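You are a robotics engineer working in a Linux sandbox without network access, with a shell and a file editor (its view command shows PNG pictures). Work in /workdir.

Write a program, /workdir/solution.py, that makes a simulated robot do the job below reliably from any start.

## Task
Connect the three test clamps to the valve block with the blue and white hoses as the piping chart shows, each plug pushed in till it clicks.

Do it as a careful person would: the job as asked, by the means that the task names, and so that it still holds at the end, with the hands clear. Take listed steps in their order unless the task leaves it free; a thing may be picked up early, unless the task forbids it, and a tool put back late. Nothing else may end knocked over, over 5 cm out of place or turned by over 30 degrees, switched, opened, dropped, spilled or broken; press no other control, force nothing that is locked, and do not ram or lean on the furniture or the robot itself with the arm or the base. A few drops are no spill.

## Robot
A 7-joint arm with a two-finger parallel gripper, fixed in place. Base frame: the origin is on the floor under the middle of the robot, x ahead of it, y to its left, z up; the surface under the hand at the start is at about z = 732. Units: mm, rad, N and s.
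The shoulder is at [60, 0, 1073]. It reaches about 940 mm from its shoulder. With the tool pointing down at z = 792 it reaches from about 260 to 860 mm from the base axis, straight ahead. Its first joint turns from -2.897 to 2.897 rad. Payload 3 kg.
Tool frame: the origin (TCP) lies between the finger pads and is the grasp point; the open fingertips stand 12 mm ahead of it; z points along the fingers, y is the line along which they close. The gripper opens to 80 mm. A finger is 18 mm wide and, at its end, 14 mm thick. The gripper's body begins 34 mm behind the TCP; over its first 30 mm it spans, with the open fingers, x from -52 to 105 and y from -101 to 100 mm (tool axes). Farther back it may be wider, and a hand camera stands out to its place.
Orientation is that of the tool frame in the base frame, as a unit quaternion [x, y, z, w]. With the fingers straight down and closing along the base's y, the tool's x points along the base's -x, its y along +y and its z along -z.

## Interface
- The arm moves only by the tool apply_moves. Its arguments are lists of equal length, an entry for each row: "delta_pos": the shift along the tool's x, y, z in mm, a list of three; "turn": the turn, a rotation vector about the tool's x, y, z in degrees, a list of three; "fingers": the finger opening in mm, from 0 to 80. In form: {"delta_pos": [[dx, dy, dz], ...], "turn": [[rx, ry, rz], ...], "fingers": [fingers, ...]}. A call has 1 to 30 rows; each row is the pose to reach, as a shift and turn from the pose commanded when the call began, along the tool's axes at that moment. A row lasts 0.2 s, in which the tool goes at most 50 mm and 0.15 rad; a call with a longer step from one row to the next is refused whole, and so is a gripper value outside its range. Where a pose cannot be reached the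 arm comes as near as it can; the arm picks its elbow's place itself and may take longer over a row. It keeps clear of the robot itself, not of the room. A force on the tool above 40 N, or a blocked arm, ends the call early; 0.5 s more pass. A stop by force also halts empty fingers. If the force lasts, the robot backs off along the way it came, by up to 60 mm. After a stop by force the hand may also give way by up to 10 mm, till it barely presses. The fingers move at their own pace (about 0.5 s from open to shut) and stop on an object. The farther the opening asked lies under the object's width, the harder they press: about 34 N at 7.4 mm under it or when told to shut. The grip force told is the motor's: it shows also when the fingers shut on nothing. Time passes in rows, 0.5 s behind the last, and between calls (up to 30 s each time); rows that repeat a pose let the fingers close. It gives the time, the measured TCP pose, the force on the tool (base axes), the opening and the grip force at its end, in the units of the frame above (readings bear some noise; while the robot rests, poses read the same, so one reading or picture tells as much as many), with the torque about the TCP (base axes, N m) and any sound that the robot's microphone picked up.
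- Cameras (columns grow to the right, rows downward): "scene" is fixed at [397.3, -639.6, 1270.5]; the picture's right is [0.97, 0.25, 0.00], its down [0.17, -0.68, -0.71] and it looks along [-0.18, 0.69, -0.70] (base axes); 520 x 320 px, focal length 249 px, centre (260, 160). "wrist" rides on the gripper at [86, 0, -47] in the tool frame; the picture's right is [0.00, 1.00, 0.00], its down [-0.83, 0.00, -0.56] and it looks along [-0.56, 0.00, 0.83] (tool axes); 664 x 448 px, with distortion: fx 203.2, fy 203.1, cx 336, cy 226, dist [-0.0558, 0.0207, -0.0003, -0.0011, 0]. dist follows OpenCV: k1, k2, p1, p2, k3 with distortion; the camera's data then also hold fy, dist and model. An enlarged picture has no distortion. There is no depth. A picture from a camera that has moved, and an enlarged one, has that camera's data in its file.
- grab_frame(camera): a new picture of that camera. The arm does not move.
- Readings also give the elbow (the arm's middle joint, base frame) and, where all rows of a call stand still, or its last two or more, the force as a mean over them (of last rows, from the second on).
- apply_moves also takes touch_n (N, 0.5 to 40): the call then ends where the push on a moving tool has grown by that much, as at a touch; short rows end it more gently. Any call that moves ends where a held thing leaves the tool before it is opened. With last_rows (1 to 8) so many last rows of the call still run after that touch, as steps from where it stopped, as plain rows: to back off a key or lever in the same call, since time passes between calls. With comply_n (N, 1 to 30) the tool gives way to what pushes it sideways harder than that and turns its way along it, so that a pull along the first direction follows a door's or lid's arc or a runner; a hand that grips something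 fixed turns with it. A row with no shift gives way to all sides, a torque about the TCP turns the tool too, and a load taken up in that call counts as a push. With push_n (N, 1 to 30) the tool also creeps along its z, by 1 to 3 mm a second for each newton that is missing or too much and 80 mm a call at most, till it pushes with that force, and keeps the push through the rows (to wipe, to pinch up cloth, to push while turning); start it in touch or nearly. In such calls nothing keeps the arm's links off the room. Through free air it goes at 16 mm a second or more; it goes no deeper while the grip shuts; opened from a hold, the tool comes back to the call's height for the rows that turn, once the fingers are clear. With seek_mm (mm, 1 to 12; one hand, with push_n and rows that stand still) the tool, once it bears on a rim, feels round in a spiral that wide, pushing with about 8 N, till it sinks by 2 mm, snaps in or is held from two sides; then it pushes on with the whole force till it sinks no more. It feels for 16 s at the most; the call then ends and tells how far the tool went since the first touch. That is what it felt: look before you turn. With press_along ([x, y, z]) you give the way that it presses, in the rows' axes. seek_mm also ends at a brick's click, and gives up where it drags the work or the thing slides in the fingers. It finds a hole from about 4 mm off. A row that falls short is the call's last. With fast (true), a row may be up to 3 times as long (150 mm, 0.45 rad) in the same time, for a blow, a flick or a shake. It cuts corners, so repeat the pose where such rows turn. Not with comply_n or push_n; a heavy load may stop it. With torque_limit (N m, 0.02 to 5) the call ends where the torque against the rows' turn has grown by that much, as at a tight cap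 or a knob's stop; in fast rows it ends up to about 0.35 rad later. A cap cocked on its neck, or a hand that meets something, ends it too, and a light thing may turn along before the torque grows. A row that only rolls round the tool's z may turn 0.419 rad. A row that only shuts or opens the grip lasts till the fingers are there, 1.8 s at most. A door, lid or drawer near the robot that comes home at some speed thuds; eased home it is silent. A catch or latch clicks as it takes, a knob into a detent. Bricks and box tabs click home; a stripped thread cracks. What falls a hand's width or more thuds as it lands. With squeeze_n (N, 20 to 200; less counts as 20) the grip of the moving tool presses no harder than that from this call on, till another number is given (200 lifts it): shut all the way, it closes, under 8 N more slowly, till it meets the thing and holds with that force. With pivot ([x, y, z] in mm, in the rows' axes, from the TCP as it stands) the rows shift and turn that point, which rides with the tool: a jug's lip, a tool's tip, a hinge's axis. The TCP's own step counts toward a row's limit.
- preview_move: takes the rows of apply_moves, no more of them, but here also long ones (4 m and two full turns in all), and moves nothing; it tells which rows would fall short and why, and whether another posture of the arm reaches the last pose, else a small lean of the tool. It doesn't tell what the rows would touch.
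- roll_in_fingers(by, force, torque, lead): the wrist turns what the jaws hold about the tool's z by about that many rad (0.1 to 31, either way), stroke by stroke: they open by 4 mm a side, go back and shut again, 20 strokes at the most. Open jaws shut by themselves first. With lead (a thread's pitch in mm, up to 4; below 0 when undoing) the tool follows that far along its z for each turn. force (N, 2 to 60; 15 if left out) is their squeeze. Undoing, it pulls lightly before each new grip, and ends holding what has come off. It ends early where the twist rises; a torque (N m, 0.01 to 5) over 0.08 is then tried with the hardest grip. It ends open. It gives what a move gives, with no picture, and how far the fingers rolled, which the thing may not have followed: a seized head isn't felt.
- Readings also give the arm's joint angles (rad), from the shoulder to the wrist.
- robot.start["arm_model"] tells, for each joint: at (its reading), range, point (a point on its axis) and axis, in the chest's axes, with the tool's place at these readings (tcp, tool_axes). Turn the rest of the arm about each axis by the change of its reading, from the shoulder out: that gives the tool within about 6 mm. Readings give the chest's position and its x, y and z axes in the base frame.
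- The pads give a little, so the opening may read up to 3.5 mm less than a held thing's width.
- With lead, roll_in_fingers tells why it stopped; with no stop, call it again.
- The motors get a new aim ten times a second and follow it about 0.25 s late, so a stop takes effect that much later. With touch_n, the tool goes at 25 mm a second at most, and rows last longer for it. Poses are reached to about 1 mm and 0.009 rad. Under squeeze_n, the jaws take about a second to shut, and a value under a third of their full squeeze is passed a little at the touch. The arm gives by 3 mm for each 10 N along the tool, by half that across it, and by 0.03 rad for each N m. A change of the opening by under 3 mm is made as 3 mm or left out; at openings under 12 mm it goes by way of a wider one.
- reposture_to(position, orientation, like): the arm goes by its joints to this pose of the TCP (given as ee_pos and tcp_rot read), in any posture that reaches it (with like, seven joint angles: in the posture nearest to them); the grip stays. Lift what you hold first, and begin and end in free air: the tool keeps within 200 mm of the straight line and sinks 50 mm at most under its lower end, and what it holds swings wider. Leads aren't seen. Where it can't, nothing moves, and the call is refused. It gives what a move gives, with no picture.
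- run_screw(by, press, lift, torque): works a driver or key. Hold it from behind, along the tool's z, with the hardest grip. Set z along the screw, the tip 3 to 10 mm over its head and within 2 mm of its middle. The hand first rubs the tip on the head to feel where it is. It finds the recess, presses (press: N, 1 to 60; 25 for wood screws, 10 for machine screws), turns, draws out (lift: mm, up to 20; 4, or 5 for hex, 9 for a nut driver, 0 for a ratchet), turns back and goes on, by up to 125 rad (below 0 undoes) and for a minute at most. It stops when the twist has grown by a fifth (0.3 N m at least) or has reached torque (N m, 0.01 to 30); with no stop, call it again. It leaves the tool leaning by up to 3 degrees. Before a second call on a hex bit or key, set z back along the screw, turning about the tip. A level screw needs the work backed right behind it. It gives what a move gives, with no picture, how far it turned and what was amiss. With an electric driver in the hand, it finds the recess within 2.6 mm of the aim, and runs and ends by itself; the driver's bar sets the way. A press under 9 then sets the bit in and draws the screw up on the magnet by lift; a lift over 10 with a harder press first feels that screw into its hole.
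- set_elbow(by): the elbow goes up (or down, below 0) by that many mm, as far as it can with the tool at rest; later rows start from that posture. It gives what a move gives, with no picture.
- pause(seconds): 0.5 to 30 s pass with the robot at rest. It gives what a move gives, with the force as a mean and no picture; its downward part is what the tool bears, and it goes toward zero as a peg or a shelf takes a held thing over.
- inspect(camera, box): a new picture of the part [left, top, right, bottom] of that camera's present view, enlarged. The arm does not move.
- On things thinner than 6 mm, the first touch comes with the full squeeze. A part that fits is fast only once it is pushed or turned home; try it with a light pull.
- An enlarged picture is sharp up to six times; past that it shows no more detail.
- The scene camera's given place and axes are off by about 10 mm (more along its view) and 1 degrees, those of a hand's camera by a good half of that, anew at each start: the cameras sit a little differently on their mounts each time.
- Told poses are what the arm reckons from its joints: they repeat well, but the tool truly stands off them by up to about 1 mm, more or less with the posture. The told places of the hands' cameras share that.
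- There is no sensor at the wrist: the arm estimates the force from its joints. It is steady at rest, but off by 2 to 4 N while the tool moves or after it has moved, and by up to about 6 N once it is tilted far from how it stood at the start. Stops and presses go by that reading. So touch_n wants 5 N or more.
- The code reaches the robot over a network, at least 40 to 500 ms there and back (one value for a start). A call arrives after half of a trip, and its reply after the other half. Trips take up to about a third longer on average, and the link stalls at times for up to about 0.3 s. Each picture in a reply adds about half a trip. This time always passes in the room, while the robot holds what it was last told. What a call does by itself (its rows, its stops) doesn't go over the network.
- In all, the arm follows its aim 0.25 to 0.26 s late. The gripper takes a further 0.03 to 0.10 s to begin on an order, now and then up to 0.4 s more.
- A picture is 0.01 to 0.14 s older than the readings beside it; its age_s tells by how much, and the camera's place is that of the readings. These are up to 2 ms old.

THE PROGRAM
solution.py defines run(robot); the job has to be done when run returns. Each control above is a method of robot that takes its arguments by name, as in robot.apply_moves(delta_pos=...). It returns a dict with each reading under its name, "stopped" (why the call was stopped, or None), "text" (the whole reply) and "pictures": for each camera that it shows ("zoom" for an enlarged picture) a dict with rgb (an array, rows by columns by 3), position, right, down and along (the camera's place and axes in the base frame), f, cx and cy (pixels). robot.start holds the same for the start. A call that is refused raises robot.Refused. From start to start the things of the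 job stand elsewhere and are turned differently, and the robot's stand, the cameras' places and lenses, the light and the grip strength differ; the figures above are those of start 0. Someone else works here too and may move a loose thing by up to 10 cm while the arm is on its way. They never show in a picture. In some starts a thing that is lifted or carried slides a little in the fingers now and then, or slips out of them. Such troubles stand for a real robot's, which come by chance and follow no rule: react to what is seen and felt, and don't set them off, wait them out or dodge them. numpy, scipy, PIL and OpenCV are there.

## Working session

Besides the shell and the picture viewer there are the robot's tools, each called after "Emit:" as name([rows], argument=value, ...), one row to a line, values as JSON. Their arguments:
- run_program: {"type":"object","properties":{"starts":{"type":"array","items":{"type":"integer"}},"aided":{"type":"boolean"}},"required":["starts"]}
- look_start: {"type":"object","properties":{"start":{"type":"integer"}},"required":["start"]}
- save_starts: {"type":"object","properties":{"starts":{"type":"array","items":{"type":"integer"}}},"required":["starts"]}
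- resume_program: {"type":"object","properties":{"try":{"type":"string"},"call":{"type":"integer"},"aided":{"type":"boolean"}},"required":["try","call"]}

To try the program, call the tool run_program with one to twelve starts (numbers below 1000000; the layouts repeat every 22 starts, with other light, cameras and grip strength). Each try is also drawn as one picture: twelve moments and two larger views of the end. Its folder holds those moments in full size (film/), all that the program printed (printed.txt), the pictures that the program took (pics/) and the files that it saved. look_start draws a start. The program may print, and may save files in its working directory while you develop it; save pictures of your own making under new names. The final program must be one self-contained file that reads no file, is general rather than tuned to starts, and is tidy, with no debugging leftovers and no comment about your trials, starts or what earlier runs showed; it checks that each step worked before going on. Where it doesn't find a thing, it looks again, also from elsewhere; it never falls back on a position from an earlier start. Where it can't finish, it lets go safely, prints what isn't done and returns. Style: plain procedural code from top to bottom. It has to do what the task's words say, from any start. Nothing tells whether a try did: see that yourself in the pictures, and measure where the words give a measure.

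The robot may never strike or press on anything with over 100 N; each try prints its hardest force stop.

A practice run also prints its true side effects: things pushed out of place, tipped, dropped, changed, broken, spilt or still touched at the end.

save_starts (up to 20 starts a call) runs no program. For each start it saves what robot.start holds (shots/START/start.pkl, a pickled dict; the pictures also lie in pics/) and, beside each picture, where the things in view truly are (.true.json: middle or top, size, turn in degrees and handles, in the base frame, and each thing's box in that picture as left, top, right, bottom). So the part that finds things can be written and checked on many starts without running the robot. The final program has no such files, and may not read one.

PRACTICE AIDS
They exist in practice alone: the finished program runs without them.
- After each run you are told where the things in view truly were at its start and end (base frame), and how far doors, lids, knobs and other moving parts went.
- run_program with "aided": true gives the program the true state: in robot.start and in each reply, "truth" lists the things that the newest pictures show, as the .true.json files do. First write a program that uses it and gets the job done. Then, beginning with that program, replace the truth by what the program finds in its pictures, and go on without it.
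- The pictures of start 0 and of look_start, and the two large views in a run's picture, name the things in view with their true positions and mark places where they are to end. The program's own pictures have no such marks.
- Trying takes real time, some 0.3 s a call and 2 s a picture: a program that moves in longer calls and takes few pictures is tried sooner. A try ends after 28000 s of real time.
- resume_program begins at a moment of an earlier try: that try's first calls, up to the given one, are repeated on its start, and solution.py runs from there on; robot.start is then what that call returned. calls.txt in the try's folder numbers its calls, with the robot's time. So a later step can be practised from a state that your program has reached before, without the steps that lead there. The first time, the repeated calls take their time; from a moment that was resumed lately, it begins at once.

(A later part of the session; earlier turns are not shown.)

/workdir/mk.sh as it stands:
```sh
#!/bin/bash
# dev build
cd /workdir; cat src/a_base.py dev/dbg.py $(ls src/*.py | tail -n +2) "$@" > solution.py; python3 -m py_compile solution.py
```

```bash
cd /workdir && cat src/g_job.py
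```

```text
# ---------------------------------------------------------------- looking round

def begin(robot):
    now.robot, now.opening, now.heard, now.tip, now.lean = robot, OPEN, "", None, 0.0
    note(robot.start)
    now.pose = pose_of(now.position, now.axes)
    lens = camera_of(robot.start["pictures"]["wrist"])
    lens.told_place, lens.told_axes = (lens.told_place - now.position) @ now.axes, now.axes.T @ lens.told_axes
    world.lens, world.mount, world.plugged, world.shunned, world.maps = lens, np.zeros(6), set(), [], {}
    learn_arm(robot.start)


def view_from(place, yaw, pitch):
    return viewing_pose(placed(world.plate, place), world.plate[3] + yaw, pitch)


def find_plate():
    for side in (25.0, 0.0, 50.0, -25.0, 75.0, -50.0):
        go(viewing_pose(440 * heading(side) + 1200 * UP, side + 180, 22), rest=1)
        world.plate = frame_from_labels(take_picture(), TABLE_GUESS, CLAMP_LABEL, CLAMP_PITCH)
        if world.plate is None:
            continue
        sightings = []
        for stand in (((30, 0, 360), 180, 50), ((-20, -90, 330), 260, 15), ((-120, 0, 330), 180, 8), ((-20, 90, 330), 100, 15)):
            go(view_from(*stand), rest=2)
            view = take_picture(placed(world.plate, corners((-90, 90), (-160, 160), (55,))))
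            found = ports_in(view, 16)
            if len(found) > 3:
                sightings.append((view, found))
                misfit = adjust(sightings)
        if len(sightings) > 2 and misfit < 1.0:
            return
    raise Trouble("the test plate was not found")


def read_chart():
    for stand in (((-20, 0, 380), 180, -25), ((0, 80, 420), 180, -15), ((0, -80, 420), 180, -15)):
        go(view_from(*stand), rest=2)
        view = take_picture(placed(world.plate, np.r_[corners((120,), (-300, 300), (0,)), corners((400,), (-330, 330), (270,))]))
        world.chart = frame_from_labels(view, world.plate[2], on_chart(*CHART_LABEL), CHART_PITCH)
        lines = None if world.chart is None else lines_on_chart(view)
        if lines:
            return lines
    raise Trouble("the chart could not be read")


def survey(side, attempt):
    """Maps the table on one side of the plate (1 is left) and finds the plugs on it with their hoses."""
    x, y = ((30, 270), (90, 330), (-30, 200))[attempt % 3]
    look_down_from(x, side * y, 480)
    view = take_picture(placed(world.plate, corners((-220, 340), (side * 50, side * 660), (0,))))
    warmth = np.log((view.rgb[..., 0] + 6.0) / (view.rgb[..., 2] + 6.0))
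    world.table_warmth = np.median(warmth[(warmth > 0.2) & (warmth < 0.9)])
    maps = world.maps[side] = colour_maps(view, placed(world.plate, (60, side * 350, PLUG_RADIUS)), (820, 820), 1.0)
    plugs = [plug for plug in plugs_in(maps) if room_at(back_from_tip(plug, HEXAGON) + 20 * UP) > 15]
    for plug in plugs:
        plug.line, plug.mate = trace_hose(maps, plug, plugs)
    maps.side, maps.plugs = side, [plug for plug in plugs if len(plug.line) > 12]
    for plug in maps.plugs:
        plug.covered = first_cover(maps, plug)
    for p in maps.plugs: log("  plug", p.colour, seen_from(world.plate, p.tip), "yaw %.0f score %.1f len %d" % (wrap(p.yaw - world.plate[3]), p.score, 5 * len(p.line)), p.mate is not None, p.covered)  #DBG
    return maps


def side_of(place):
    return 1 if seen_from(world.plate, place)[1] > 0 else -1


# ---------------------------------------------------------------- taking a plug

def clutter(maps, poses, opening, plug=None):
    """For many poses: the share of the fingertips that has something under it, plus 1 where the hand meets another plug."""
    poses = np.asarray(poses, float)
    across = np.outer((-1, 1), opening / 2 + np.array([-3, 2, 8, 14])).ravel()
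    tips = np.r_[corners((-9, -4, 2, 9), across, (12,)), corners((-9,), across, (4,))]
    hand = poses[:, None, :3] + np.r_[tips, hand_points(opening)] @ axes_of(poses).swapaxes(1, 2)
    others = [back_from_tip(other, np.arange(5.0, COLLAR, 5.0)) for other in maps.plugs if other is not plug]
    gaps = KDTree(np.vstack(others + [np.zeros((1, 3))])).query(hand)[0].min(1)
    return value_at(maps, "thing", hand[:, :len(tips)]).mean(1) + ramp(gaps, 15, 9)


def failures_at(place):
    return sum(np.linalg.norm((place - spot)[:2]) < 15 for spot in world.shunned)


def choose_grip(maps, plugs):
    """The plug that is easiest to take, how askew to take it, and the way to just before it; or None."""
    rated = []
    for plug in plugs:
        for skew in (0, -14, 14, -28, 28):
            pose, opening = grip_pose(plug, skew), OPEN + abs(skew) / 2.5
            room = hand_room([pose, shifted(pose, 25 * UP)], opening).min()
            crowd = clutter(maps, [pose], opening, plug)[0]
            log("  rate", seen_from(world.plate, plug.tip), skew, "room %.1f clutter %.2f" % (room, crowd), failures_at(plug.tip))  #DBG
            if room > 5 and crowd < 0.5 and not failures_at(plug.tip):
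                doubts = (plug.mate is None) + ramp(room, 15, 5) + 3 * ramp(plug.covered, 600, 0) + abs(skew) / 15
                rated.append((10 * crowd + doubts - plug.score / 2, plug, skew))
    for _, plug, skew in sorted(rated, key=lambda entry: entry[0])[:6]:
        pose = grip_pose(plug, skew)
        way = best_way([way + [pose] for way in ways_to(shifted(pose, 55 * UP - 20 * heading(pose[3])))], OPEN)
        if way:
            return plug, skew, way[:-1]
    return None


def take_plug(plug, skew, way):
    now.opening = OPEN + abs(skew) / 2.5
    if not go(*way, rest=1):
        raise Trouble("the hand met something on its way to a plug")
    world.shunned.append(plug.tip)
    middle = back_from_tip(plug, 28.0)
    maps = colour_maps(take_picture(middle + corners((-50, 50), (-50, 50), (0,))), middle, (110, 110), 3.0)
    near = [p for p in plugs_in(maps) if np.linalg.norm(p.tip - plug.tip) < 12 and abs(wrap(p.yaw - plug.yaw)) < 22]
    if not near or near[0].colour != plug.colour:
        raise Trouble("the plug is not where it was seen")
    log("close", skew, near[0].tip - plug.tip, near[0].yaw - plug.yaw, near[0].score)  #DBG
    pose = grip_pose(fit_plug(maps, near[0].tip, near[0].yaw, ((0.6, 2.0), (0.2, 0.7))), skew)
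    go(shifted(pose, 20 * UP))
    go(pose, step=7.0, touch_n=12)
    if now.position[2] > pose[2] + 9:
        raise Trouble("the fingers met something beside the plug")
    set_fingers(0.0)
    if now.width < 12:
        raise Trouble("the fingers did not close on a plug")
    high = now.position[2] - pose[2]
    now.tip = np.array([GRIP_BACK, 0, -GRIP_ABOVE - high]) @ PLUG_AXES
    log("took high %.1f width %.1f" % (high, now.width))  #DBG
    world.shunned.pop()
    if not go(shifted(now.pose, 55 * UP), step=20.0):
        raise Trouble("the plug slipped out")
    if high > 4.5 or now.width > 18.5:
        raise Trouble("the plug was taken badly")
    check_held_plug(False)


def check_held_plug(upright):
    """Measures where the held plug's tip is and how the plug leans, and makes sure that it sits well."""
    view = take_picture(now.position + (now.tip + corners((-22, 18), (-24, 24), (-22, 18))) @ now.axes.T)
    tip, clearness = tip_in(view, now.tip)
    lean = lean_in(view, tip) + (0 if upright else 6)
    out, aside, nearer = PLUG_AXES @ tip
    log("held %.1f %.1f %.1f (%.1f) lean %.1f clear %.2f width %.1f" % (out, aside, nearer, PLUG_AXES[2] @ now.tip, lean, clearness, now.width))  #DBG
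    if clearness < 0.4 or not GRIP_BACK - 7 < out < GRIP_BACK + (9 if upright else 5) or abs(lean) > (18 if upright else 11):
        raise Trouble("the plug does not sit well in the fingers")
    trust = 0.6 * upright
    now.tip = np.array([out, aside, trust * nearer + (1 - trust) * PLUG_AXES[2] @ now.tip]) @ PLUG_AXES
    now.lean = np.sign(lean) * max(abs(lean) - 2, 0)


def clear_spot(near, anchor):
    """A grip pose near a place, where a plug would lie on bare table with room for the hand, within its hose's reach."""
    maps = world.maps[side_of(near if anchor is None else placed(world.plate, PORTS[anchor]))]
    maps.taken = np.maximum(maps.thing, ~maps.shown)
    maps.busy = cv2.blur(maps.taken, (70, 70))
    spots = placed(world.plate, corners(np.arange(-130, 191, 10), maps.side * np.arange(260, 521, 10), (PLUG_RADIUS + GRIP_ABOVE,)))
    out = spots - placed(world.plate, (-250, 0, 0) if anchor is None else PORTS[anchor])
    poses = np.column_stack([spots, azimuth(out), np.tile((TILT, 0), (len(spots), 1))])
    along, across, _ = corners(np.arange(-20, 46, 5), np.arange(-12, 13, 4), (0,)).T[..., None]
    beds = spots[:, None] + along * heading(poses[:, 3])[:, None] + across * heading(poses[:, 3] + 90)[:, None]
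    costs = 15 * value_at(maps, "taken", beds).mean(1) + 8 * clutter(maps, poses, OPEN) + 6 * value_at(maps, "busy", spots)
    costs += np.linalg.norm(spots - near, axis=1) / 500 + 3 * ramp(hand_room(poses, OPEN), 30, 5)
    costs += 2 * np.array([failures_at(spot + GRIP_BACK * heading(yaw)) for spot, yaw in zip(spots, poses[:, 3])])
    costs += 3 * ramp(np.linalg.norm(spots[:, :2], axis=1), 760, 880)
    if anchor is not None:
        costs += 8 * ramp(np.abs(np.linalg.norm(out[:, :2], axis=1) - 280), 35, 80)
    log("spot", seen_from(world.plate, spots[costs.argmin()]), costs.min())  #DBG
    pose = poses[costs.argmin()]
    world.laid = pose[:3] + GRIP_BACK * heading(pose[3])
    return pose


def move_aside(maps, plugs):
    """Pinches a loose hose whose plugs cannot be taken from above and sets it down where there is room, if it can."""
    poses, costs, plug_yaws = [], [], []
    for plug in plugs:
        line = np.r_[back_from_tip(plug, np.array([30.0, 35.0, 40.0])), plug.line]
        for k in [1, *range(6, len(line) - 4, 3)]:
            along = azimuth(line[k - 1] - line[k + 1])
            skews = np.array([0, -20, 20, -40, 40] * 2)
            pinches = [np.r_[over(line[k], 15.0 if k == 1 else 13.0), along + skew, 0, 0] for skew in skews + np.repeat((0, 180), 5)]
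            costs += list(6 * clutter(maps, pinches, WIDE, plug) + (k > 1) + k / 20 + np.abs(skews) / 30 + 3 * failures_at(line[k]))
            poses, plug_yaws = poses + pinches, plug_yaws + [along] * len(pinches)
    costs += 20 * ramp(hand_room(poses, WIDE), 5, 2)
    spot = clear_spot(placed(world.plate, (40, maps.side * 350, 0)), None)
    for k in np.argsort(costs)[:10]:
        goal = np.r_[spot[:2], poses[k][2] + 3, poses[k][3] + wrap(spot[3] - plug_yaws[k]), 0, 0]
        carry = [shifted(poses[k], 70 * UP), shifted(goal, 70 * UP), goal]
        way = best_way([way + [poses[k], *carry] for way in ways_to(shifted(poses[k], 25 * UP))], WIDE)
        if way:
            break
    else:
        return False
    log("aside", seen_from(world.plate, poses[k][:3]), poses[k][3] - world.plate[3], costs[k], "to", seen_from(world.plate, goal[:3]))  #DBG
    world.shunned.append(poses[k][:3])
    now.opening = WIDE
    if not go(*way[:-4], rest=1):
        raise Trouble("the hand met something on its way to a hose")
    go(poses[k], step=7.0, touch_n=8)
    set_fingers(0.0)
    if now.width < 2 or not go(*carry, step=25.0, rest=1):
        raise Trouble("the hose could not be moved aside")
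    set_fingers(OPEN)
    return go(shifted(now.pose, 60 * UP))


def draw_out(anchor):
    """Shuts the fingers behind a plugged-in hose and lets it run through them, to lay its free plug on clear table."""
    port = placed(world.plate, PORTS[anchor])
    spot = clear_spot(port, anchor)
    out, ways, costs = heading(spot[3]), [], []
    for yaw, cost in roomy_yaws(lambda yaw: np.r_[port + 31 * UP, yaw, TILT - 90, 0], WIDE):
        astride = np.r_[port + 31 * UP, yaw, TILT - 90, 0]
        ring = np.r_[port + 55 * UP + 28 * axes_of(astride)[:, 2], yaw, -50, 0]
        run = [np.r_[over(port + reach * out, height), yaw + share * wrap(spot[3] + 180 - yaw), -50 * (1 - share), 0]
               for reach, height, share in ((25, 160, 0), (110, 205, 0.3), (210, 190, 0.7), (315, 110, 1))]
        run.append(np.r_[over(spot[:3] - 35 * out, 22), run[-1][3:]])
        found = [way + [astride, ring, *run] for way in ways_to(shifted(astride, -75 * axes_of(astride)[:, 2]))]
        ways, costs = ways + found, costs + [cost + 2 * np.random.random()] * len(found)
    way = best_way(ways, WIDE, np.array(costs))
    if not way:
        raise Trouble("there is no way to the hose in port " + anchor)
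    now.opening = WIDE
    if not (go(*way[:-7], rest=1) and go(*way[-7:-5], step=10.0, touch_n=12) and set_fingers(0.0)):
        raise Trouble("the hand was held up on its way to the hose in port " + anchor)
    take_picture()  #DBG
    if not go(*way[-5:], step=10.0, turn=4.0, touch_n=17) and now.position[2] > world.plate[2] + 50:
        raise Trouble("the hose in port " + anchor + " did not run freely")
    take_picture()  #DBG
    set_fingers(WIDE)
    rise(110.0)


def free_end(maps, colour, anchor):
    """The free plug of the hose that hangs from the anchor port, in a list, or nothing where that is in doubt."""
    def doubt(plug):
        lay_there = any(np.linalg.norm(plug.tip - old.tip) < 25 and abs(wrap(plug.yaw - old.yaw)) < 35 for old in world.loose)
        paired = plug.mate is not None and plug.mate.mate is plug
        return 2 * lay_there + 1.5 * paired + min(np.linalg.norm((plug.tip - world.laid)[:2]) / 100, 1.2)

    port = placed(world.plate, PORTS[anchor])
    plugs = sorted((p for p in maps.plugs if p.colour == colour and np.linalg.norm(p.tip - port) < HOSE_LENGTH + COLLAR), key=doubt)
    doubts = [doubt(plug) for plug in plugs] + [9, 9]
    log("doubts", np.array(doubts[:-2]))  #DBG
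    return plugs[:1] if doubts[0] < min(2, doubts[1] - 0.6) else []


def take_free_end(colour, anchor):
    for attempt in range(3):
        maps = survey(side_of(placed(world.plate, PORTS[anchor])), attempt)
        grip = choose_grip(maps, free_end(maps, colour, anchor))
        world.loose = [plug for plug in maps.plugs if not grip or plug is not grip[0]]
        if grip:
            return take_plug(*grip)
        draw_out(anchor)
    raise Trouble("the free plug of the hose in port " + anchor + " cannot be taken")


def take_loose_hose(colour, side):
    """Takes up a hose by a plug, looked for on the given side first and if possible from under no other hose."""
    for attempt in range(4):
        for source in (side, -side):
            maps = survey(source, attempt)
            plugs = [plug for plug in maps.plugs if plug.colour == colour and (plug.covered > 140 or attempt > 1)]
            grip = choose_grip(maps, plugs)
            if grip:
                world.loose = [plug for plug in world.maps[side].plugs if plug is not grip[0] and plug is not grip[0].mate]
                return take_plug(*grip)
            if plugs and move_aside(maps, plugs):
                break
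    raise Trouble("no " + colour + " hose was found that can be taken")


def let_go(anchor):
    """Sets down a plug that is still in the fingers, and lifts the open hand clear."""
    note(now.robot.pause(seconds=0.5))
    if now.tip is not None and now.width > 3:
        pose = clear_spot(now.position, anchor)
        near = np.linalg.norm(pose[:3] - now.position) < 200 and now.pose[4] > 0
        if not near:
            rise(200.0)
        way = best_way(ways_to(shifted(pose, 15 * UP), 70.0 if near else 230.0), now.width)
        if way and go(*way, step=25.0):
            go(shifted(pose, 2 * UP), step=7.0, touch_n=8)
    now.tip = None
    set_fingers(max(OPEN, now.opening))
    rise(90.0 if room_at(over(now.position, 30.0)) > 60 else 265.0, shifted(now.pose, -25 * now.axes[:, 2]))


# ---------------------------------------------------------------- carrying and plugging in

def trailing_heading(port):
    """The way in which a hose is best trailed from a port, so that its free plug lies clear on the table."""
    side = side_of(placed(world.plate, PORTS[port]))
    angles = world.plate[3] + (np.arange(65.0, 116.0, 5.0) if side > 0 else np.arange(-105.0, -44.0, 5.0))
    others = np.vstack([np.r_[plug.line, [plug.tip]] for plug in world.loose] + [np.zeros((1, 3))])
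    start = over(placed(world.plate, PORTS[port]), PLUG_RADIUS)
    costs = []
    for angle in angles:
        plugs = [SimpleNamespace(tip=start + reach * heading(angle), yaw=angle + side * bend) for reach in (275, 305) for bend in (0, 30)]
        gaps = [np.linalg.norm(others - back_from_tip(plug, GRIP_BACK), axis=1).min() for plug in plugs]
        rooms = hand_room([grip_pose(plug) for plug in plugs], OPEN)
        near_edge = ramp(seen_from(world.plate, plugs[-1].tip)[0], -100, -180)
        costs.append(np.mean(ramp(np.array(gaps), 55, 15) + 1.5 * ramp(rooms, 25, 0)) + near_edge + abs(angle - angles.mean()) / 150)
    log("landing", angles[np.argmin(costs)] - world.plate[3], np.array(costs))  #DBG
    return angles[np.argmin(costs)]


def carry_first(port):
    """Lifts a hose by the held plug, lays its other end on the table and brings the plug high over a port."""
    trail, ways, costs = trailing_heading(port), [], []
    world.laid = placed(world.plate, PORTS[port]) + 280 * heading(trail)
    for yaw, cost in roomy_yaws(lambda yaw: plugging_pose(port, yaw, NOSE + 1), OPEN, trail):
        goal = plugging_pose(port, yaw, NOSE)
        laying = [np.r_[in_reach(over(goal[:3] + out * heading(trail), height)), goal[3:]]
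                  for out, height in ((280, 420), (280, 330), (130, 240), (0, 200))]
        places = [in_reach(over(now.pose, 420.0))]
        if side_of(now.position) != side_of(laying[0][:3]):
            places.append(in_reach(placed(world.plate, (-30, 0, 590))))
        found = [way + laying[1:] + [goal] for way in swings(now.pose, *places, end=laying[0])]
        ways, costs = ways + found, costs + [cost] * len(found)
    way = best_way(ways, now.width, np.array(costs))
    if not way:
        raise Trouble("there is no way to port " + port)
    if not (go(*way[:-4], step=35.0, rest=2) and go(*way[-4:-1], step=25.0)):
        raise Trouble("the plug was held up or lost on its way")


def carry_second(port, anchor):
    """Brings the held plug high over a port while its hose hangs from the anchor port."""
    ways, costs = [], []
    start = placed(world.plate, PORTS[anchor])
    high = over(start + 170 * heading(azimuth(now.position - start)), 250.0)
    for yaw, cost in roomy_yaws(lambda yaw: plugging_pose(port, yaw, NOSE + 1), OPEN):
        goal = plugging_pose(port, yaw, NOSE)
        found = [way + [goal] for way in swings(now.pose, high, end=np.r_[over(goal, 235.0), goal[3:]])]
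        ways, costs = ways + found, costs + [cost] * len(found)
    way = best_way(ways, now.width, np.array(costs))
    if not way:
        raise Trouble("there is no way to port " + port)
    if not go(*way[:-1], step=30.0):
        raise Trouble("the plug was held up or lost on its way")


def depth_in(port):
    return (placed(world.plate, PORTS[port]) - now.position - now.axes @ now.tip)[2]


def feel_for_hole(reach):
    reply = note(now.robot.apply_moves(delta_pos=[[0, 0, 0]] * 2, turn=[[0, 0, 0]] * 2, fingers=[0.0] * 2,
                                       push_n=12, press_along=(-UP @ now.axes).tolist(), seek_mm=reach))
    log("seek", reply["clock"], now.position - now.pose[:3], now.force, reply["text"].replace("\n", " | ").split("z of")[-1][:330])  #DBG
    now.pose = pose_of(now.position, now.axes)


def push_home(port, yaw, free):
    """Pushes the plug on, rocking it and easing it sideways to where nothing binds it; tells whether it clicked."""
    offset, aim = (now.position - plugging_pose(port, yaw, 0.0)[:3]) * (1, 1, 0), 15.5
    lowest = -np.clip(hand_room([plugging_pose(port, yaw, 10.0)], 15.0)[0] / 2.2, 0, 8)
    for rock in (0, 0, 4, 4, 8, 8, 11):
        rocks = (0, rock, max(-rock, lowest), 0) if rock else (0,)
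        for angle in rocks:
            go(shifted(plugging_pose(port, yaw, aim, angle), offset), step=4.0, turn=2.0, rest=2 * (angle == 0))
            if clicked():
                log("depth %.1f" % depth_in(port), (now.force - free).round(), "at rock", angle, now.heard)  #DBG
                return go(shifted(plugging_pose(port, yaw, depth_in(port) + 5.0, angle), offset))
        push = now.force - free
        log("depth %.1f" % depth_in(port), push.round(), "rock", rock, "torque", np.array(now.reply["ft_torque"]) @ heading(yaw + 90))  #DBG
        if depth_in(port) > 15:
            break
        offset[:2] += np.clip(push[:2] / 3.5, -2, 2)
        aim += np.clip((25 - push[2]) / 2.5, -1.5, 3.0)
    return False


def clicked():
    return "snap" in now.heard or "click" in now.heard


def plug_in(port):
    yaw = now.pose[3]
    for reach in (4.0, 6.0, 8.0):
        check_held_plug(True)
        if hand_room([plugging_pose(port, yaw, NOSE + 1)], 15.0)[0] < 0:
            raise Trouble("the plug has shifted in the fingers")
        now.heard = ""
        if not go(*[plugging_pose(port, yaw, depth) for depth in (-25.0, -15.0, -6.0)], step=25.0, rest=2):
            raise Trouble("the plug was held up or lost over port " + port)
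        free = now.force
        go(plugging_pose(port, yaw, 8.0), step=4.0, touch_n=7)
        log("depth %.1f" % depth_in(port))  #DBG
        if -5.0 < depth_in(port) < 2.5:
            feel_for_hole(reach)
            log("depth %.1f" % depth_in(port), "moved", (now.position - plugging_pose(port, yaw, 7.0)[:3]) @ np.c_[heading(yaw), heading(yaw + 90)])  #DBG
        if depth_in(port) >= 2.5 and push_home(port, yaw, free):
            break
        go(np.r_[now.position, now.pose[3:]])
        rise(170.0)
    else:
        raise Trouble("the plug did not click into port " + port)
    world.plugged.add(port)
    now.tip = None
    go(np.r_[now.position, now.pose[3:]])
    set_fingers(OPEN)
    rise(265.0, shifted(now.pose, -75 * now.axes[:, 2]))


def connect(ports, colour):
    """Plugs a hose into two ports, the outer one first, and begins anew with a step that goes wrong."""
    for _ in range(12):
        first, second = sorted(ports, key=lambda port: (port not in world.plugged, -abs(PORTS[port][1])))
        try:
            if first not in world.plugged:
                take_loose_hose(colour, side_of(placed(world.plate, PORTS[first])))
                carry_first(first)
                plug_in(first)
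            if second not in world.plugged:
                take_free_end(colour, first)
                carry_second(second, first)
                plug_in(second)
            return
        except Trouble as trouble:
            print(first, "to", second + ":", trouble)
            log("TROUBLE", trouble)  #DBG
            let_go(first if first in world.plugged else None)
    raise Trouble("the hose from " + first + " to " + second + " could not be fitted")


def run(robot):
    begin(robot)
    find_plate()
    for valve, clamp, colour in read_chart():
        log("=====", valve, clamp, colour)  #DBG
        connect((valve, clamp), colour)
    look_down_from(0, 0, 430)  #DBG
    take_picture(placed(world.plate, corners((-200, 200), (-250, 250), (60,))))  #DBG
```

```bash
cd /workdir && cat src/c_plate.py src/d_chart.py src/d_hose.py src/d_tip.py dev/dbg.py dev/lg.py dev/resume.py
```

```text
# ---------------------------------------------------------------- the test plate

def yellow(rgb):
    red, green, blue = np.moveaxis(rgb, -1, 0)
    return (red > 50) & (green > 0.65 * red) & (green < 1.1 * red) & (blue < 0.52 * green)


def frame_from_labels(view, table, middle, pitch):
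    """The frame of a thing that faces the robot with three yellow labels in a row, or None.

    middle is the place of the middle label in that frame, and pitch the step from one label to the next."""
    flat, places = top_view(view, np.r_[view.told_place[:2], table + middle[2]], 0.0, (1400, 1400), 0.7)
    patches = cv2.morphologyEx(yellow(flat).astype(np.uint8), cv2.MORPH_CLOSE, np.ones((7, 7)))
    labels = [centre for centre, area, _ in blobs(patches, places, 0.7) if 120 < area < 2500]
    best, frame = 14.0, None
    for trio in combinations(labels, 3):
        for k in range(3):
            left, centre, right = np.roll(trio, k, 0)
            misfit = abs(np.linalg.norm(left - right) / 2 - pitch) + np.linalg.norm(left + right - 2 * centre)
            if misfit < best:
                yaw = azimuth(left - right) - 90
                yaw = wrap(yaw if heading(yaw) @ centre > 0 else yaw + 180)
                best, frame = misfit, np.r_[placed(np.r_[np.mean(trio, 0), yaw], -np.array(middle)), yaw]
    return frame


def hole_scores(grey, scale):
    """How much each pixel looks like the middle of a port: a dark disc, lighter all round."""
    grey = np.log(grey + 20)
    disc = cv2.getStructuringElement(cv2.MORPH_ELLIPSE, (int(4.5 * scale) | 1,) * 2).astype(np.float32)
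    inside = cv2.filter2D(grey, -1, disc / disc.sum())
    smooth = cv2.GaussianBlur(grey, (0, 0), 0.4 * scale)
    rim = [ndimage.shift(smooth, 4.7 * scale * heading(a)[:2], order=1, mode="nearest") for a in range(0, 360, 30)]
    return np.clip(np.sort(rim, 0)[:6].mean(0) - inside, 0, 0.8)


def hole_middle(view, guess):
    """The middle of the dark disc round a guess, from a circle through its edge; None if it is not clear."""
    radii, rays = np.arange(1.5, 6.01, 0.1), heading(np.arange(0, 360, 10.0))
    for _ in range(2):
        grey = np.log(sample(view, guess + rays[:, None] * radii[None, :, None]).mean(-1) + 20)
        rise = ndimage.gaussian_filter1d(grey, 3, axis=1, order=1) * (np.abs(radii - 3.8) < 1.4)
        edge = radii[rise.argmax(1)]
        design = np.c_[rays[:, :2], np.ones(len(rays))]
        fit = least_squares(lambda c: design @ c - edge, [0, 0, 3.8], loss="soft_l1", f_scale=0.15)
        guess = guess + np.r_[fit.x[:2], 0]
    return guess if np.median(np.abs(fit.fun)) < 0.2 and abs(fit.x[2] - 3.8) < 0.5 else None


def ports_in(view, reach):
    """Pixel of each port that a picture shows, looked for within reach of where it is expected."""
    scale, found = 3.0, {}
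    for row in (VALVE_PORTS, CLAMP_PORTS):
        layout = np.array(list(row.values()))
        middle = placed(world.plate, layout.mean(0))
        flat, places = top_view(view, middle, world.plate[3], (2 * reach + 40, 2 * reach + 330), scale)
        score = hole_scores(flat.mean(-1), scale)
        wide = cv2.dilate(score, np.ones((7, 7)))
        shifts = np.mgrid[-reach:reach + 1, -reach:reach + 1].reshape(2, -1).T
        best = 0.0, None
        for slant in np.linspace(-0.04, 0.04, 9):
            for stretch in np.linspace(0.96, 1.04, 9):
                offsets = shifts[:, None] + layout[:, 1:2] * [slant, stretch]
                cells = np.round(offsets * scale + (np.array(score.shape) - 1) / 2).astype(int)
                totals = wide[cells[..., 0], cells[..., 1]].sum(1)
                if totals.max() > best[0]:
                    best = totals.max(), cells[totals.argmax()]
        if best[0] < 1.0:
            continue
        for name, (i, j) in zip(row, best[1]):
            near = np.s_[i - 6:i + 7, j - 6:j + 7]
            peak = np.unravel_index(score[near].argmax(), score[near].shape)
            hole = hole_middle(view, places[near][peak]) if score[near][peak] > 0.15 else None
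            if hole is not None:
                found[name] = project(view, hole)
    return found


def adjust(sightings):
    """Fits the plate's frame and the camera's seat on its mount to all ports seen so far."""
    def misfit(x):
        pixels = [(project(view, placed(x[:4], [PORTS[name] for name in found]), x[4:]) - list(found.values())).ravel()
                  for view, found in sightings]
        return np.concatenate(pixels + [x[4:7] / 20, x[7:] / 0.04])

    fit = least_squares(misfit, np.r_[world.plate, world.mount], loss="soft_l1", f_scale=0.7,
                        x_scale=[1] * 7 + [0.004] * 3)
    world.plate, world.mount = fit.x[:4], fit.x[4:]
    log("adjust", [len(f) for v, f in sightings], world.plate, world.mount[:3], np.degrees(world.mount[3:]), "rms", np.sqrt(np.mean(fit.fun ** 2)))  #DBG
    return np.median(np.abs(fit.fun))


# ---------------------------------------------------------------- the chart

def on_chart(up, left):
    up, left = np.broadcast_arrays(up, left)
    return np.stack([up * np.cos(CHART_SLOPE), left, 3 + up * np.sin(CHART_SLOPE)], -1)


def lines_on_chart(view):
    """(valve port, clamp port, colour) of each line that the chart's drawing shows, or None if it is unclear."""
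    up, left = np.mgrid[0:CHART_SIZE[0], -CHART_SIZE[1] / 2:CHART_SIZE[1] / 2]
    sheet = sample(view, placed(world.chart, on_chart(up, left)))
    paper = np.median(sheet[120:180, 130:390], axis=(0, 1))
    inks = {"blue": sheet[..., 2] / paper[2] > 1.8 * sheet[..., 0] / paper[0], "white": sheet[..., 2] > 1.08 * paper[2]}
    along = np.linspace(CHART_LINE[-1], CHART_LINE[0], 60)
    lines = [[np.interp(along, CHART_LINE[::-1], (low, low, high, high)) for low in CHART_CLAMP_Y] for high in CHART_VALVE_Y]
    columns = np.round(np.array(lines) + CHART_SIZE[1] / 2).astype(int)
    inked = np.array([ndimage.binary_dilation(ink, iterations=3)[along.astype(int), columns].mean(-1) for ink in inks.values()])
    pairs = list(zip(*linear_sum_assignment(-inked.max(0))))
    log("chart", [round(inked[:, i, j].max(), 2) for i, j in pairs], np.sort(inked.max(0).ravel())[-7].round(2))  #DBG
    if min(inked[:, i, j].max() for i, j in pairs) < 0.75:
        return None
    return [(list(VALVE_PORTS)[i], list(CLAMP_PORTS)[j], list(inks)[inked[:, i, j].argmax()]) for i, j in pairs]


def hidden_by_chart(eye, places):
    eye, places = seen_from(world.chart, eye), seen_from(world.chart, places)
    normal = np.array([-np.sin(CHART_SLOPE), 0, np.cos(CHART_SLOPE)])
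    share = (eye @ normal) / ((eye - places) @ normal)
    hit = eye + share[..., None] * (places - eye)
    return (share > 0) & (share < 1) & (np.abs(hit[..., 1]) < CHART_SIZE[1] / 2 + 4) & (hit[..., 2] < on_chart(CHART_SIZE[0], 0.0)[2] + 4)


# ---------------------------------------------------------------- hoses and plugs

def ramp(x, low, high):
    return np.clip((x - low) / (high - low), 0, 1)


def colour_maps(view, origin, size, scale):
    """A flat map at the height of a lying plug's axis: how brassy, blue, white and unlike the table each spot is."""
    flat, places = top_view(view, origin, 0.0, size, scale)
    shown = ndimage.binary_erosion(flat.sum(-1) > 0, iterations=2) & ~hidden_by_chart(view.told_place, places)
    warmth = np.log((flat[..., 0] + 6) / (flat[..., 2] + 6)) - world.table_warmth
    light = np.log(flat.mean(-1) + 6)
    wood = (shown & (np.abs(warmth) < 0.09)).astype(np.float32)
    around = [cv2.blur(m, (int(50 * scale),) * 2) for m in (light * wood, wood)]
    lighter = light - (around[0] + 1e-3 * np.median(light[shown])) / (around[1] + 1e-3)
    x, y, _ = np.moveaxis(seen_from(world.plate, places), -1, 0)
    off_plate = (np.abs(x + 26) > 140) | (np.abs(y) > 187)
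    white = ramp(-warmth, 0.08, 0.2) * ramp(-warmth, 0.8, 0.55) * ramp(lighter, -0.1, 0.12) * (0.4 + 0.6 * off_plate)
    layers = dict(brass=ramp(warmth, 0.15, 0.55), blue=ramp(-warmth, 0.6, 1.2), white=white,
                  thing=ramp(np.abs(warmth), 0.07, 0.22))
    return SimpleNamespace(origin=places[0, 0], scale=scale, places=places, shown=shown, flat=flat,
                           **{name: (layer * shown).astype(np.float32) for name, layer in layers.items()})


def value_at(maps, layer, points):
    cells = (np.asarray(points)[..., :2] - maps.origin[:2]) * maps.scale
    return ndimage.map_coordinates(getattr(maps, layer), np.moveaxis(cells, -1, 0), order=1)


def plug_scores(maps, tips, yaws):
    """How well a plug with its tip at each place, pointing each way, explains a map; also how blue its collar is."""
    def mean(layer, back, side):
        back, side = (v.ravel()[:, None] for v in np.meshgrid(back, side))
        spots = tips[:, None] - back * heading(yaws)[:, None] + side * heading(yaws + 90)[:, None]
        return value_at(maps, layer, spots).mean(1)

    nose, body = np.linspace(1, NOSE - 2, 6), np.linspace(NOSE + 2, BARREL - 1, 8)
    score = mean("brass", nose, (-2.2, 0, 2.2)) - 0.5 * mean("brass", nose, (-4.6, 4.6))
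    score += 0.4 * (mean("brass", (0.8,), (-1.5, 0, 1.5)) - mean("brass", (-0.8, -2), (-1.5, 0, 1.5)))
    score += mean("thing", body, (-5, -2, 2, 5)) - mean("brass", body, (-3, 0, 3)) - 0.6 * mean("thing", body, (-10.5, 10.5))
    blue, white = ((mean(c, (BARREL + 1.5, BARREL + 3.5), (-4, 0, 4)) + mean(c, COLLAR + np.array([2, 5, 8]), (-1, 1))) / 2
                   for c in ("blue", "white"))
    return score + np.maximum(blue, white), blue


def fit_plug(maps, tip, yaw, stages):
    """Shifts and turns a plug on ever finer grids till it fits a map best."""
    for reach, swing in stages:
        x, y, a = (v.ravel() for v in np.meshgrid(*[np.linspace(-1, 1, 7)] * 3))
        tips, yaws = tip + reach * np.c_[x, y, 0 * x], yaw + swing * a
        scores, blueness = plug_scores(maps, tips, yaws)
        best = scores.argmax()
        tip, yaw = tips[best], yaws[best]
    return SimpleNamespace(tip=tip, yaw=wrap(yaw), score=scores[best], colour="blue" if blueness[best] > 0.35 else "white")


def plugs_in(maps):
    found, yaws = [], np.arange(0, 360, 6.0)
    for centre, area, points in blobs(maps.brass > 0.25, maps.places, maps.scale):
        if 6 < area < 600:
            for spot in points[::max(1, len(points) // 6)] if area > 130 else [centre]:
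                tips = spot + (NOSE / 2 - 0.5) * heading(yaws)
                best = plug_scores(maps, tips, yaws)[0].argmax()
                found.append(fit_plug(maps, tips[best], yaws[best], ((3, 9), (1, 3))))
    plugs = []
    for plug in sorted(found, key=lambda p: -p.score):
        if plug.score > 1.6 and all(np.linalg.norm(plug.tip - other.tip) > 11 for other in plugs):
            plugs.append(plug)
    return plugs


def back_from_tip(plug, distance):
    return plug.tip - np.multiply.outer(distance, heading(plug.yaw))


def trace_hose(maps, plug, plugs):
    """Follows a hose from a plug by a beam search: its middle line, and the plug at its other end or None."""
    others = [other for other in plugs if other is not plug and other.colour == plug.colour]
    lines, yaws, scores = back_from_tip(plug, COLLAR)[None, None], np.array([plug.yaw + 180]), np.zeros(1)
    turns, step = np.array([0, -5, 5, -11, 11, -18, 18, -27, 27.0]), 5.0
    best = -np.inf, lines[0], None
    for count in range(1, int(HOSE_LENGTH / step) + 6):
        parents = np.repeat(np.arange(len(lines)), len(turns))
        turned = np.tile(turns, len(lines))
        yaws = yaws[parents] + turned
        spots, aside = lines[parents, -1] + step * heading(yaws), 5.5 * heading(yaws + 90)
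        sides = value_at(maps, plug.colour, spots + aside) + value_at(maps, plug.colour, spots - aside)
        gain = value_at(maps, plug.colour, spots) - 0.25 * sides - 0.25 - (turned / 32) ** 2
        again = np.linalg.norm(lines[parents, :-6] - spots[:, None], axis=2).min(1, initial=99) < 3
        scores = scores[parents] + gain - again
        order = np.argsort(-scores)
        cells = np.round(np.c_[spots[:, :2] / 2.5, yaws / 12][order])
        kept = order[np.sort(np.unique(cells, axis=0, return_index=True)[1])[:120]]
        lines, yaws, scores = np.concatenate([lines[parents[kept]], spots[kept, None]], 1), yaws[kept], scores[kept]
        if scores[0] > best[0]:
            best = scores[0], lines[0], None
        for other in others if count * step > HOSE_LENGTH - 80 else []:
            arrived = (np.linalg.norm(lines[:, -1] - back_from_tip(other, COLLAR), axis=1) < 5) & (np.abs(wrap(yaws - other.yaw)) < 40)
            if arrived.any() and scores[arrived].max() + 8 > best[0]:
                best = scores[arrived].max() + 8, lines[arrived][0], other
    return best[1:]


def first_cover(maps, plug):
    """How far from a plug's tip another hose first lies across it or its hose; infinite where none does."""
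    own = np.r_[back_from_tip(plug, np.arange(0, COLLAR, 5.0)), plug.line]
    own = ndimage.zoom(own, (3, 1), order=1)
    first = np.inf
    for other in maps.plugs:
        if other is not plug and other is not plug.mate and other.mate is not plug:
            gaps = np.linalg.norm(own[:, None] - ndimage.zoom(other.line, (3, 1), order=1), axis=2).min(1)
            stretches, count = ndimage.label(gaps < 4)
            for (k,) in ndimage.minimum_position(gaps, stretches, range(1, count + 1)) if count else []:
                if gaps[k] < 2.5 and (value_at(maps, "blue", own[k:k + 1])[0] > 0.4) == (other.colour == "blue"):
                    first = min(first, k * 5 / 3)
    return first


def brass_in(view):
    rgb = cv2.GaussianBlur(view.rgb.astype(np.float32), (0, 0), 1.0)
    return np.log((rgb[..., 0] + 8) / (rgb[..., 2] + 8)) - world.table_warmth


def tip_in(view, guess):
    """The held plug's tip in the tool's axes, from the outline of its brass nose, and how clear that outline is."""
    brass = ramp(brass_in(view), 0.1, 0.9)
    outline = [((-back, side * 3.08), (0, side)) for back in (2.5, 3.5, 4.5, 5.5, 8.5, 9.5, 10.5, 11.5) for side in (-1, 1)]
    outline += [((0, side), (1, 0)) for side in np.linspace(-1.8, 1.8, 8)]
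    edge, normal = np.moveaxis(np.array(outline) @ PLUG_AXES[:2], 1, 0)

    def contrast(tips, gap):
        pixels = [project(view, now.position + (tips[:, None] + edge + way * gap * normal) @ now.axes.T) - 0.5 for way in (-1, 1)]
        inner, outer = (ndimage.map_coordinates(brass, [p[..., 1], p[..., 0]], order=1) for p in pixels)
        return (inner - outer).mean(1)

    tip = guess
    for reach, counts, gap in (((16, 4, 0), (33, 9, 1), 1.2), ((1.5, 1, 12), (11, 9, 13), 0.5), ((0.4, 0.3, 2), (9, 7, 17), 0.3)):
        tips = tip + corners(*[np.linspace(-r, r, n) for r, n in zip(reach, counts)]) @ PLUG_AXES
        tip = tips[contrast(tips, gap).argmax()]
    return tip, contrast(tip[None], 0.8)[0]


def lean_in(view, tip):
    """By how many degrees the held plug leans towards the camera: leaning away, its hexagon hides more of the nose."""
    backs = np.arange(8, 19, 0.1)
    pixels = project(view, now.position + (tip + corners(-backs, np.linspace(-2, 2, 5), (0,)) @ PLUG_AXES) @ now.axes.T) - 0.5
    brass = ndimage.map_coordinates(ramp(brass_in(view), 0.0, 0.7), pixels.T[::-1], order=1).reshape(-1, 5).mean(1)
    return np.degrees((backs[np.cumsum(brass - 0.5).argmax()] - NOSE_SHOWN) / PLUG_RADIUS)
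import pickle, builtins, time, copy
np.set_printoptions(precision=2, suppress=True, linewidth=250)
_log = open('log.txt', 'w') if globals().get('OFFLINE') is None else None
_n = [0]
def log(*a):
    if _log: builtins.print(*a, file=_log, flush=True)
    elif globals().get('VERBOSE'): builtins.print(*a)
def keep(view):
    _n[0] += 1
    if _log:
        pickle.dump((vars(view), {k: v for k, v in vars(world).items() if k not in ('lens','maps')}, now.pose, now.position, now.axes, now.joints), open('v%03d.pkl' % _n[0], 'wb'))
        pickle.dump((now.tip, now.opening), open('n%03d.pkl' % _n[0], 'wb'))
        log('picture', _n[0])
    return view
import sys,re
f=sys.argv[1]; a=int(sys.argv[2]) if len(sys.argv)>2 else 0; b=int(sys.argv[3]) if len(sys.argv)>3 else 9999; full=len(sys.argv)>4
n=0; t=''; out=[]
for l in open(f'runs/{f}/log.txt'):
    l=l.rstrip()
    if l.startswith('picture'): n=int(l.split()[1])
    if l.startswith('send'): t=l.split()[3]
    if not a<=n<=b: continue
    l=re.sub(r'np.float64\(([^)]*)\)',r'\1',l); l=re.sub(r'\s+',' ',l); l=re.sub(r'(\d\.\d\d)\d+',r'\1',l)
    if l.startswith('picture'): l=f'#{n} t={t}'
    if full: out.append(l[:260]); continue
    if l.startswith(('no way','spot','way',' rate',' plug','yaws','adjust','chart','seek','elbow','landing')): continue
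    if l.startswith('send') and ('stopped' not in l or 'as much as' in l): continue
    out.append(l[:260])
print('\n'.join(out) if full else re.sub(r'\n(?!#|=|TROUBLE|send)',' | ','\n'.join(out)))
"""resume.py run picture 'code' -> solution.py that takes up that run's state; prints the call number"""
import sys,pickle,base64,os,subprocess,re,zlib
run,n,code=sys.argv[1],int(sys.argv[2]),sys.argv[3]
v,w,pose,pos,axes,q=pickle.load(open(f'runs/{run}/v{n:03d}.pkl','rb')); w.pop('maps',None)
f=f'runs/{run}/n{n:03d}.pkl'; tip,opening=pickle.load(open(f,'rb')) if os.path.exists(f) else (None,29.)
lens=pickle.load(open(f'runs/{run}/v001.pkl','rb')); lv=lens[0]; shape=lv.pop('rgb').shape
lv['told_place'],lv['told_axes']=(lv['told_place']-lens[3])@lens[4],lens[4].T@lv['told_axes']
blob=base64.b64encode(pickle.dumps((w,pose,tip,opening,lv,shape))).decode()
open('/tmp/tail.py','w').write(f'''
_run=run
def run(robot):
    import base64
    w,pose,tip,opening,lv,shape=pickle.loads(base64.b64decode("{blob}"))
    vars(world).update(w); world.lens=SimpleNamespace(rgb=np.zeros(shape),**lv); world.maps={{}}
    now.robot,now.opening,now.heard,now.tip,now.pose=robot,opening,"",tip,pose
    now.lean=0.; note(robot.pause(seconds=0.5)); now.pose=pose
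'''+''.join('    '+l+'\n' for l in code.split('\n')))
subprocess.run(['./mk.sh','/tmp/tail.py'])
calls=[l for l in open(f'runs/{run}/calls.txt') if 'inspect' in l or 'grab_frame' in l]; print(calls[n-1])
```

```bash
cd /workdir && ./mk.sh && wc -l solution.py
```

```text
1165 solution.py
```

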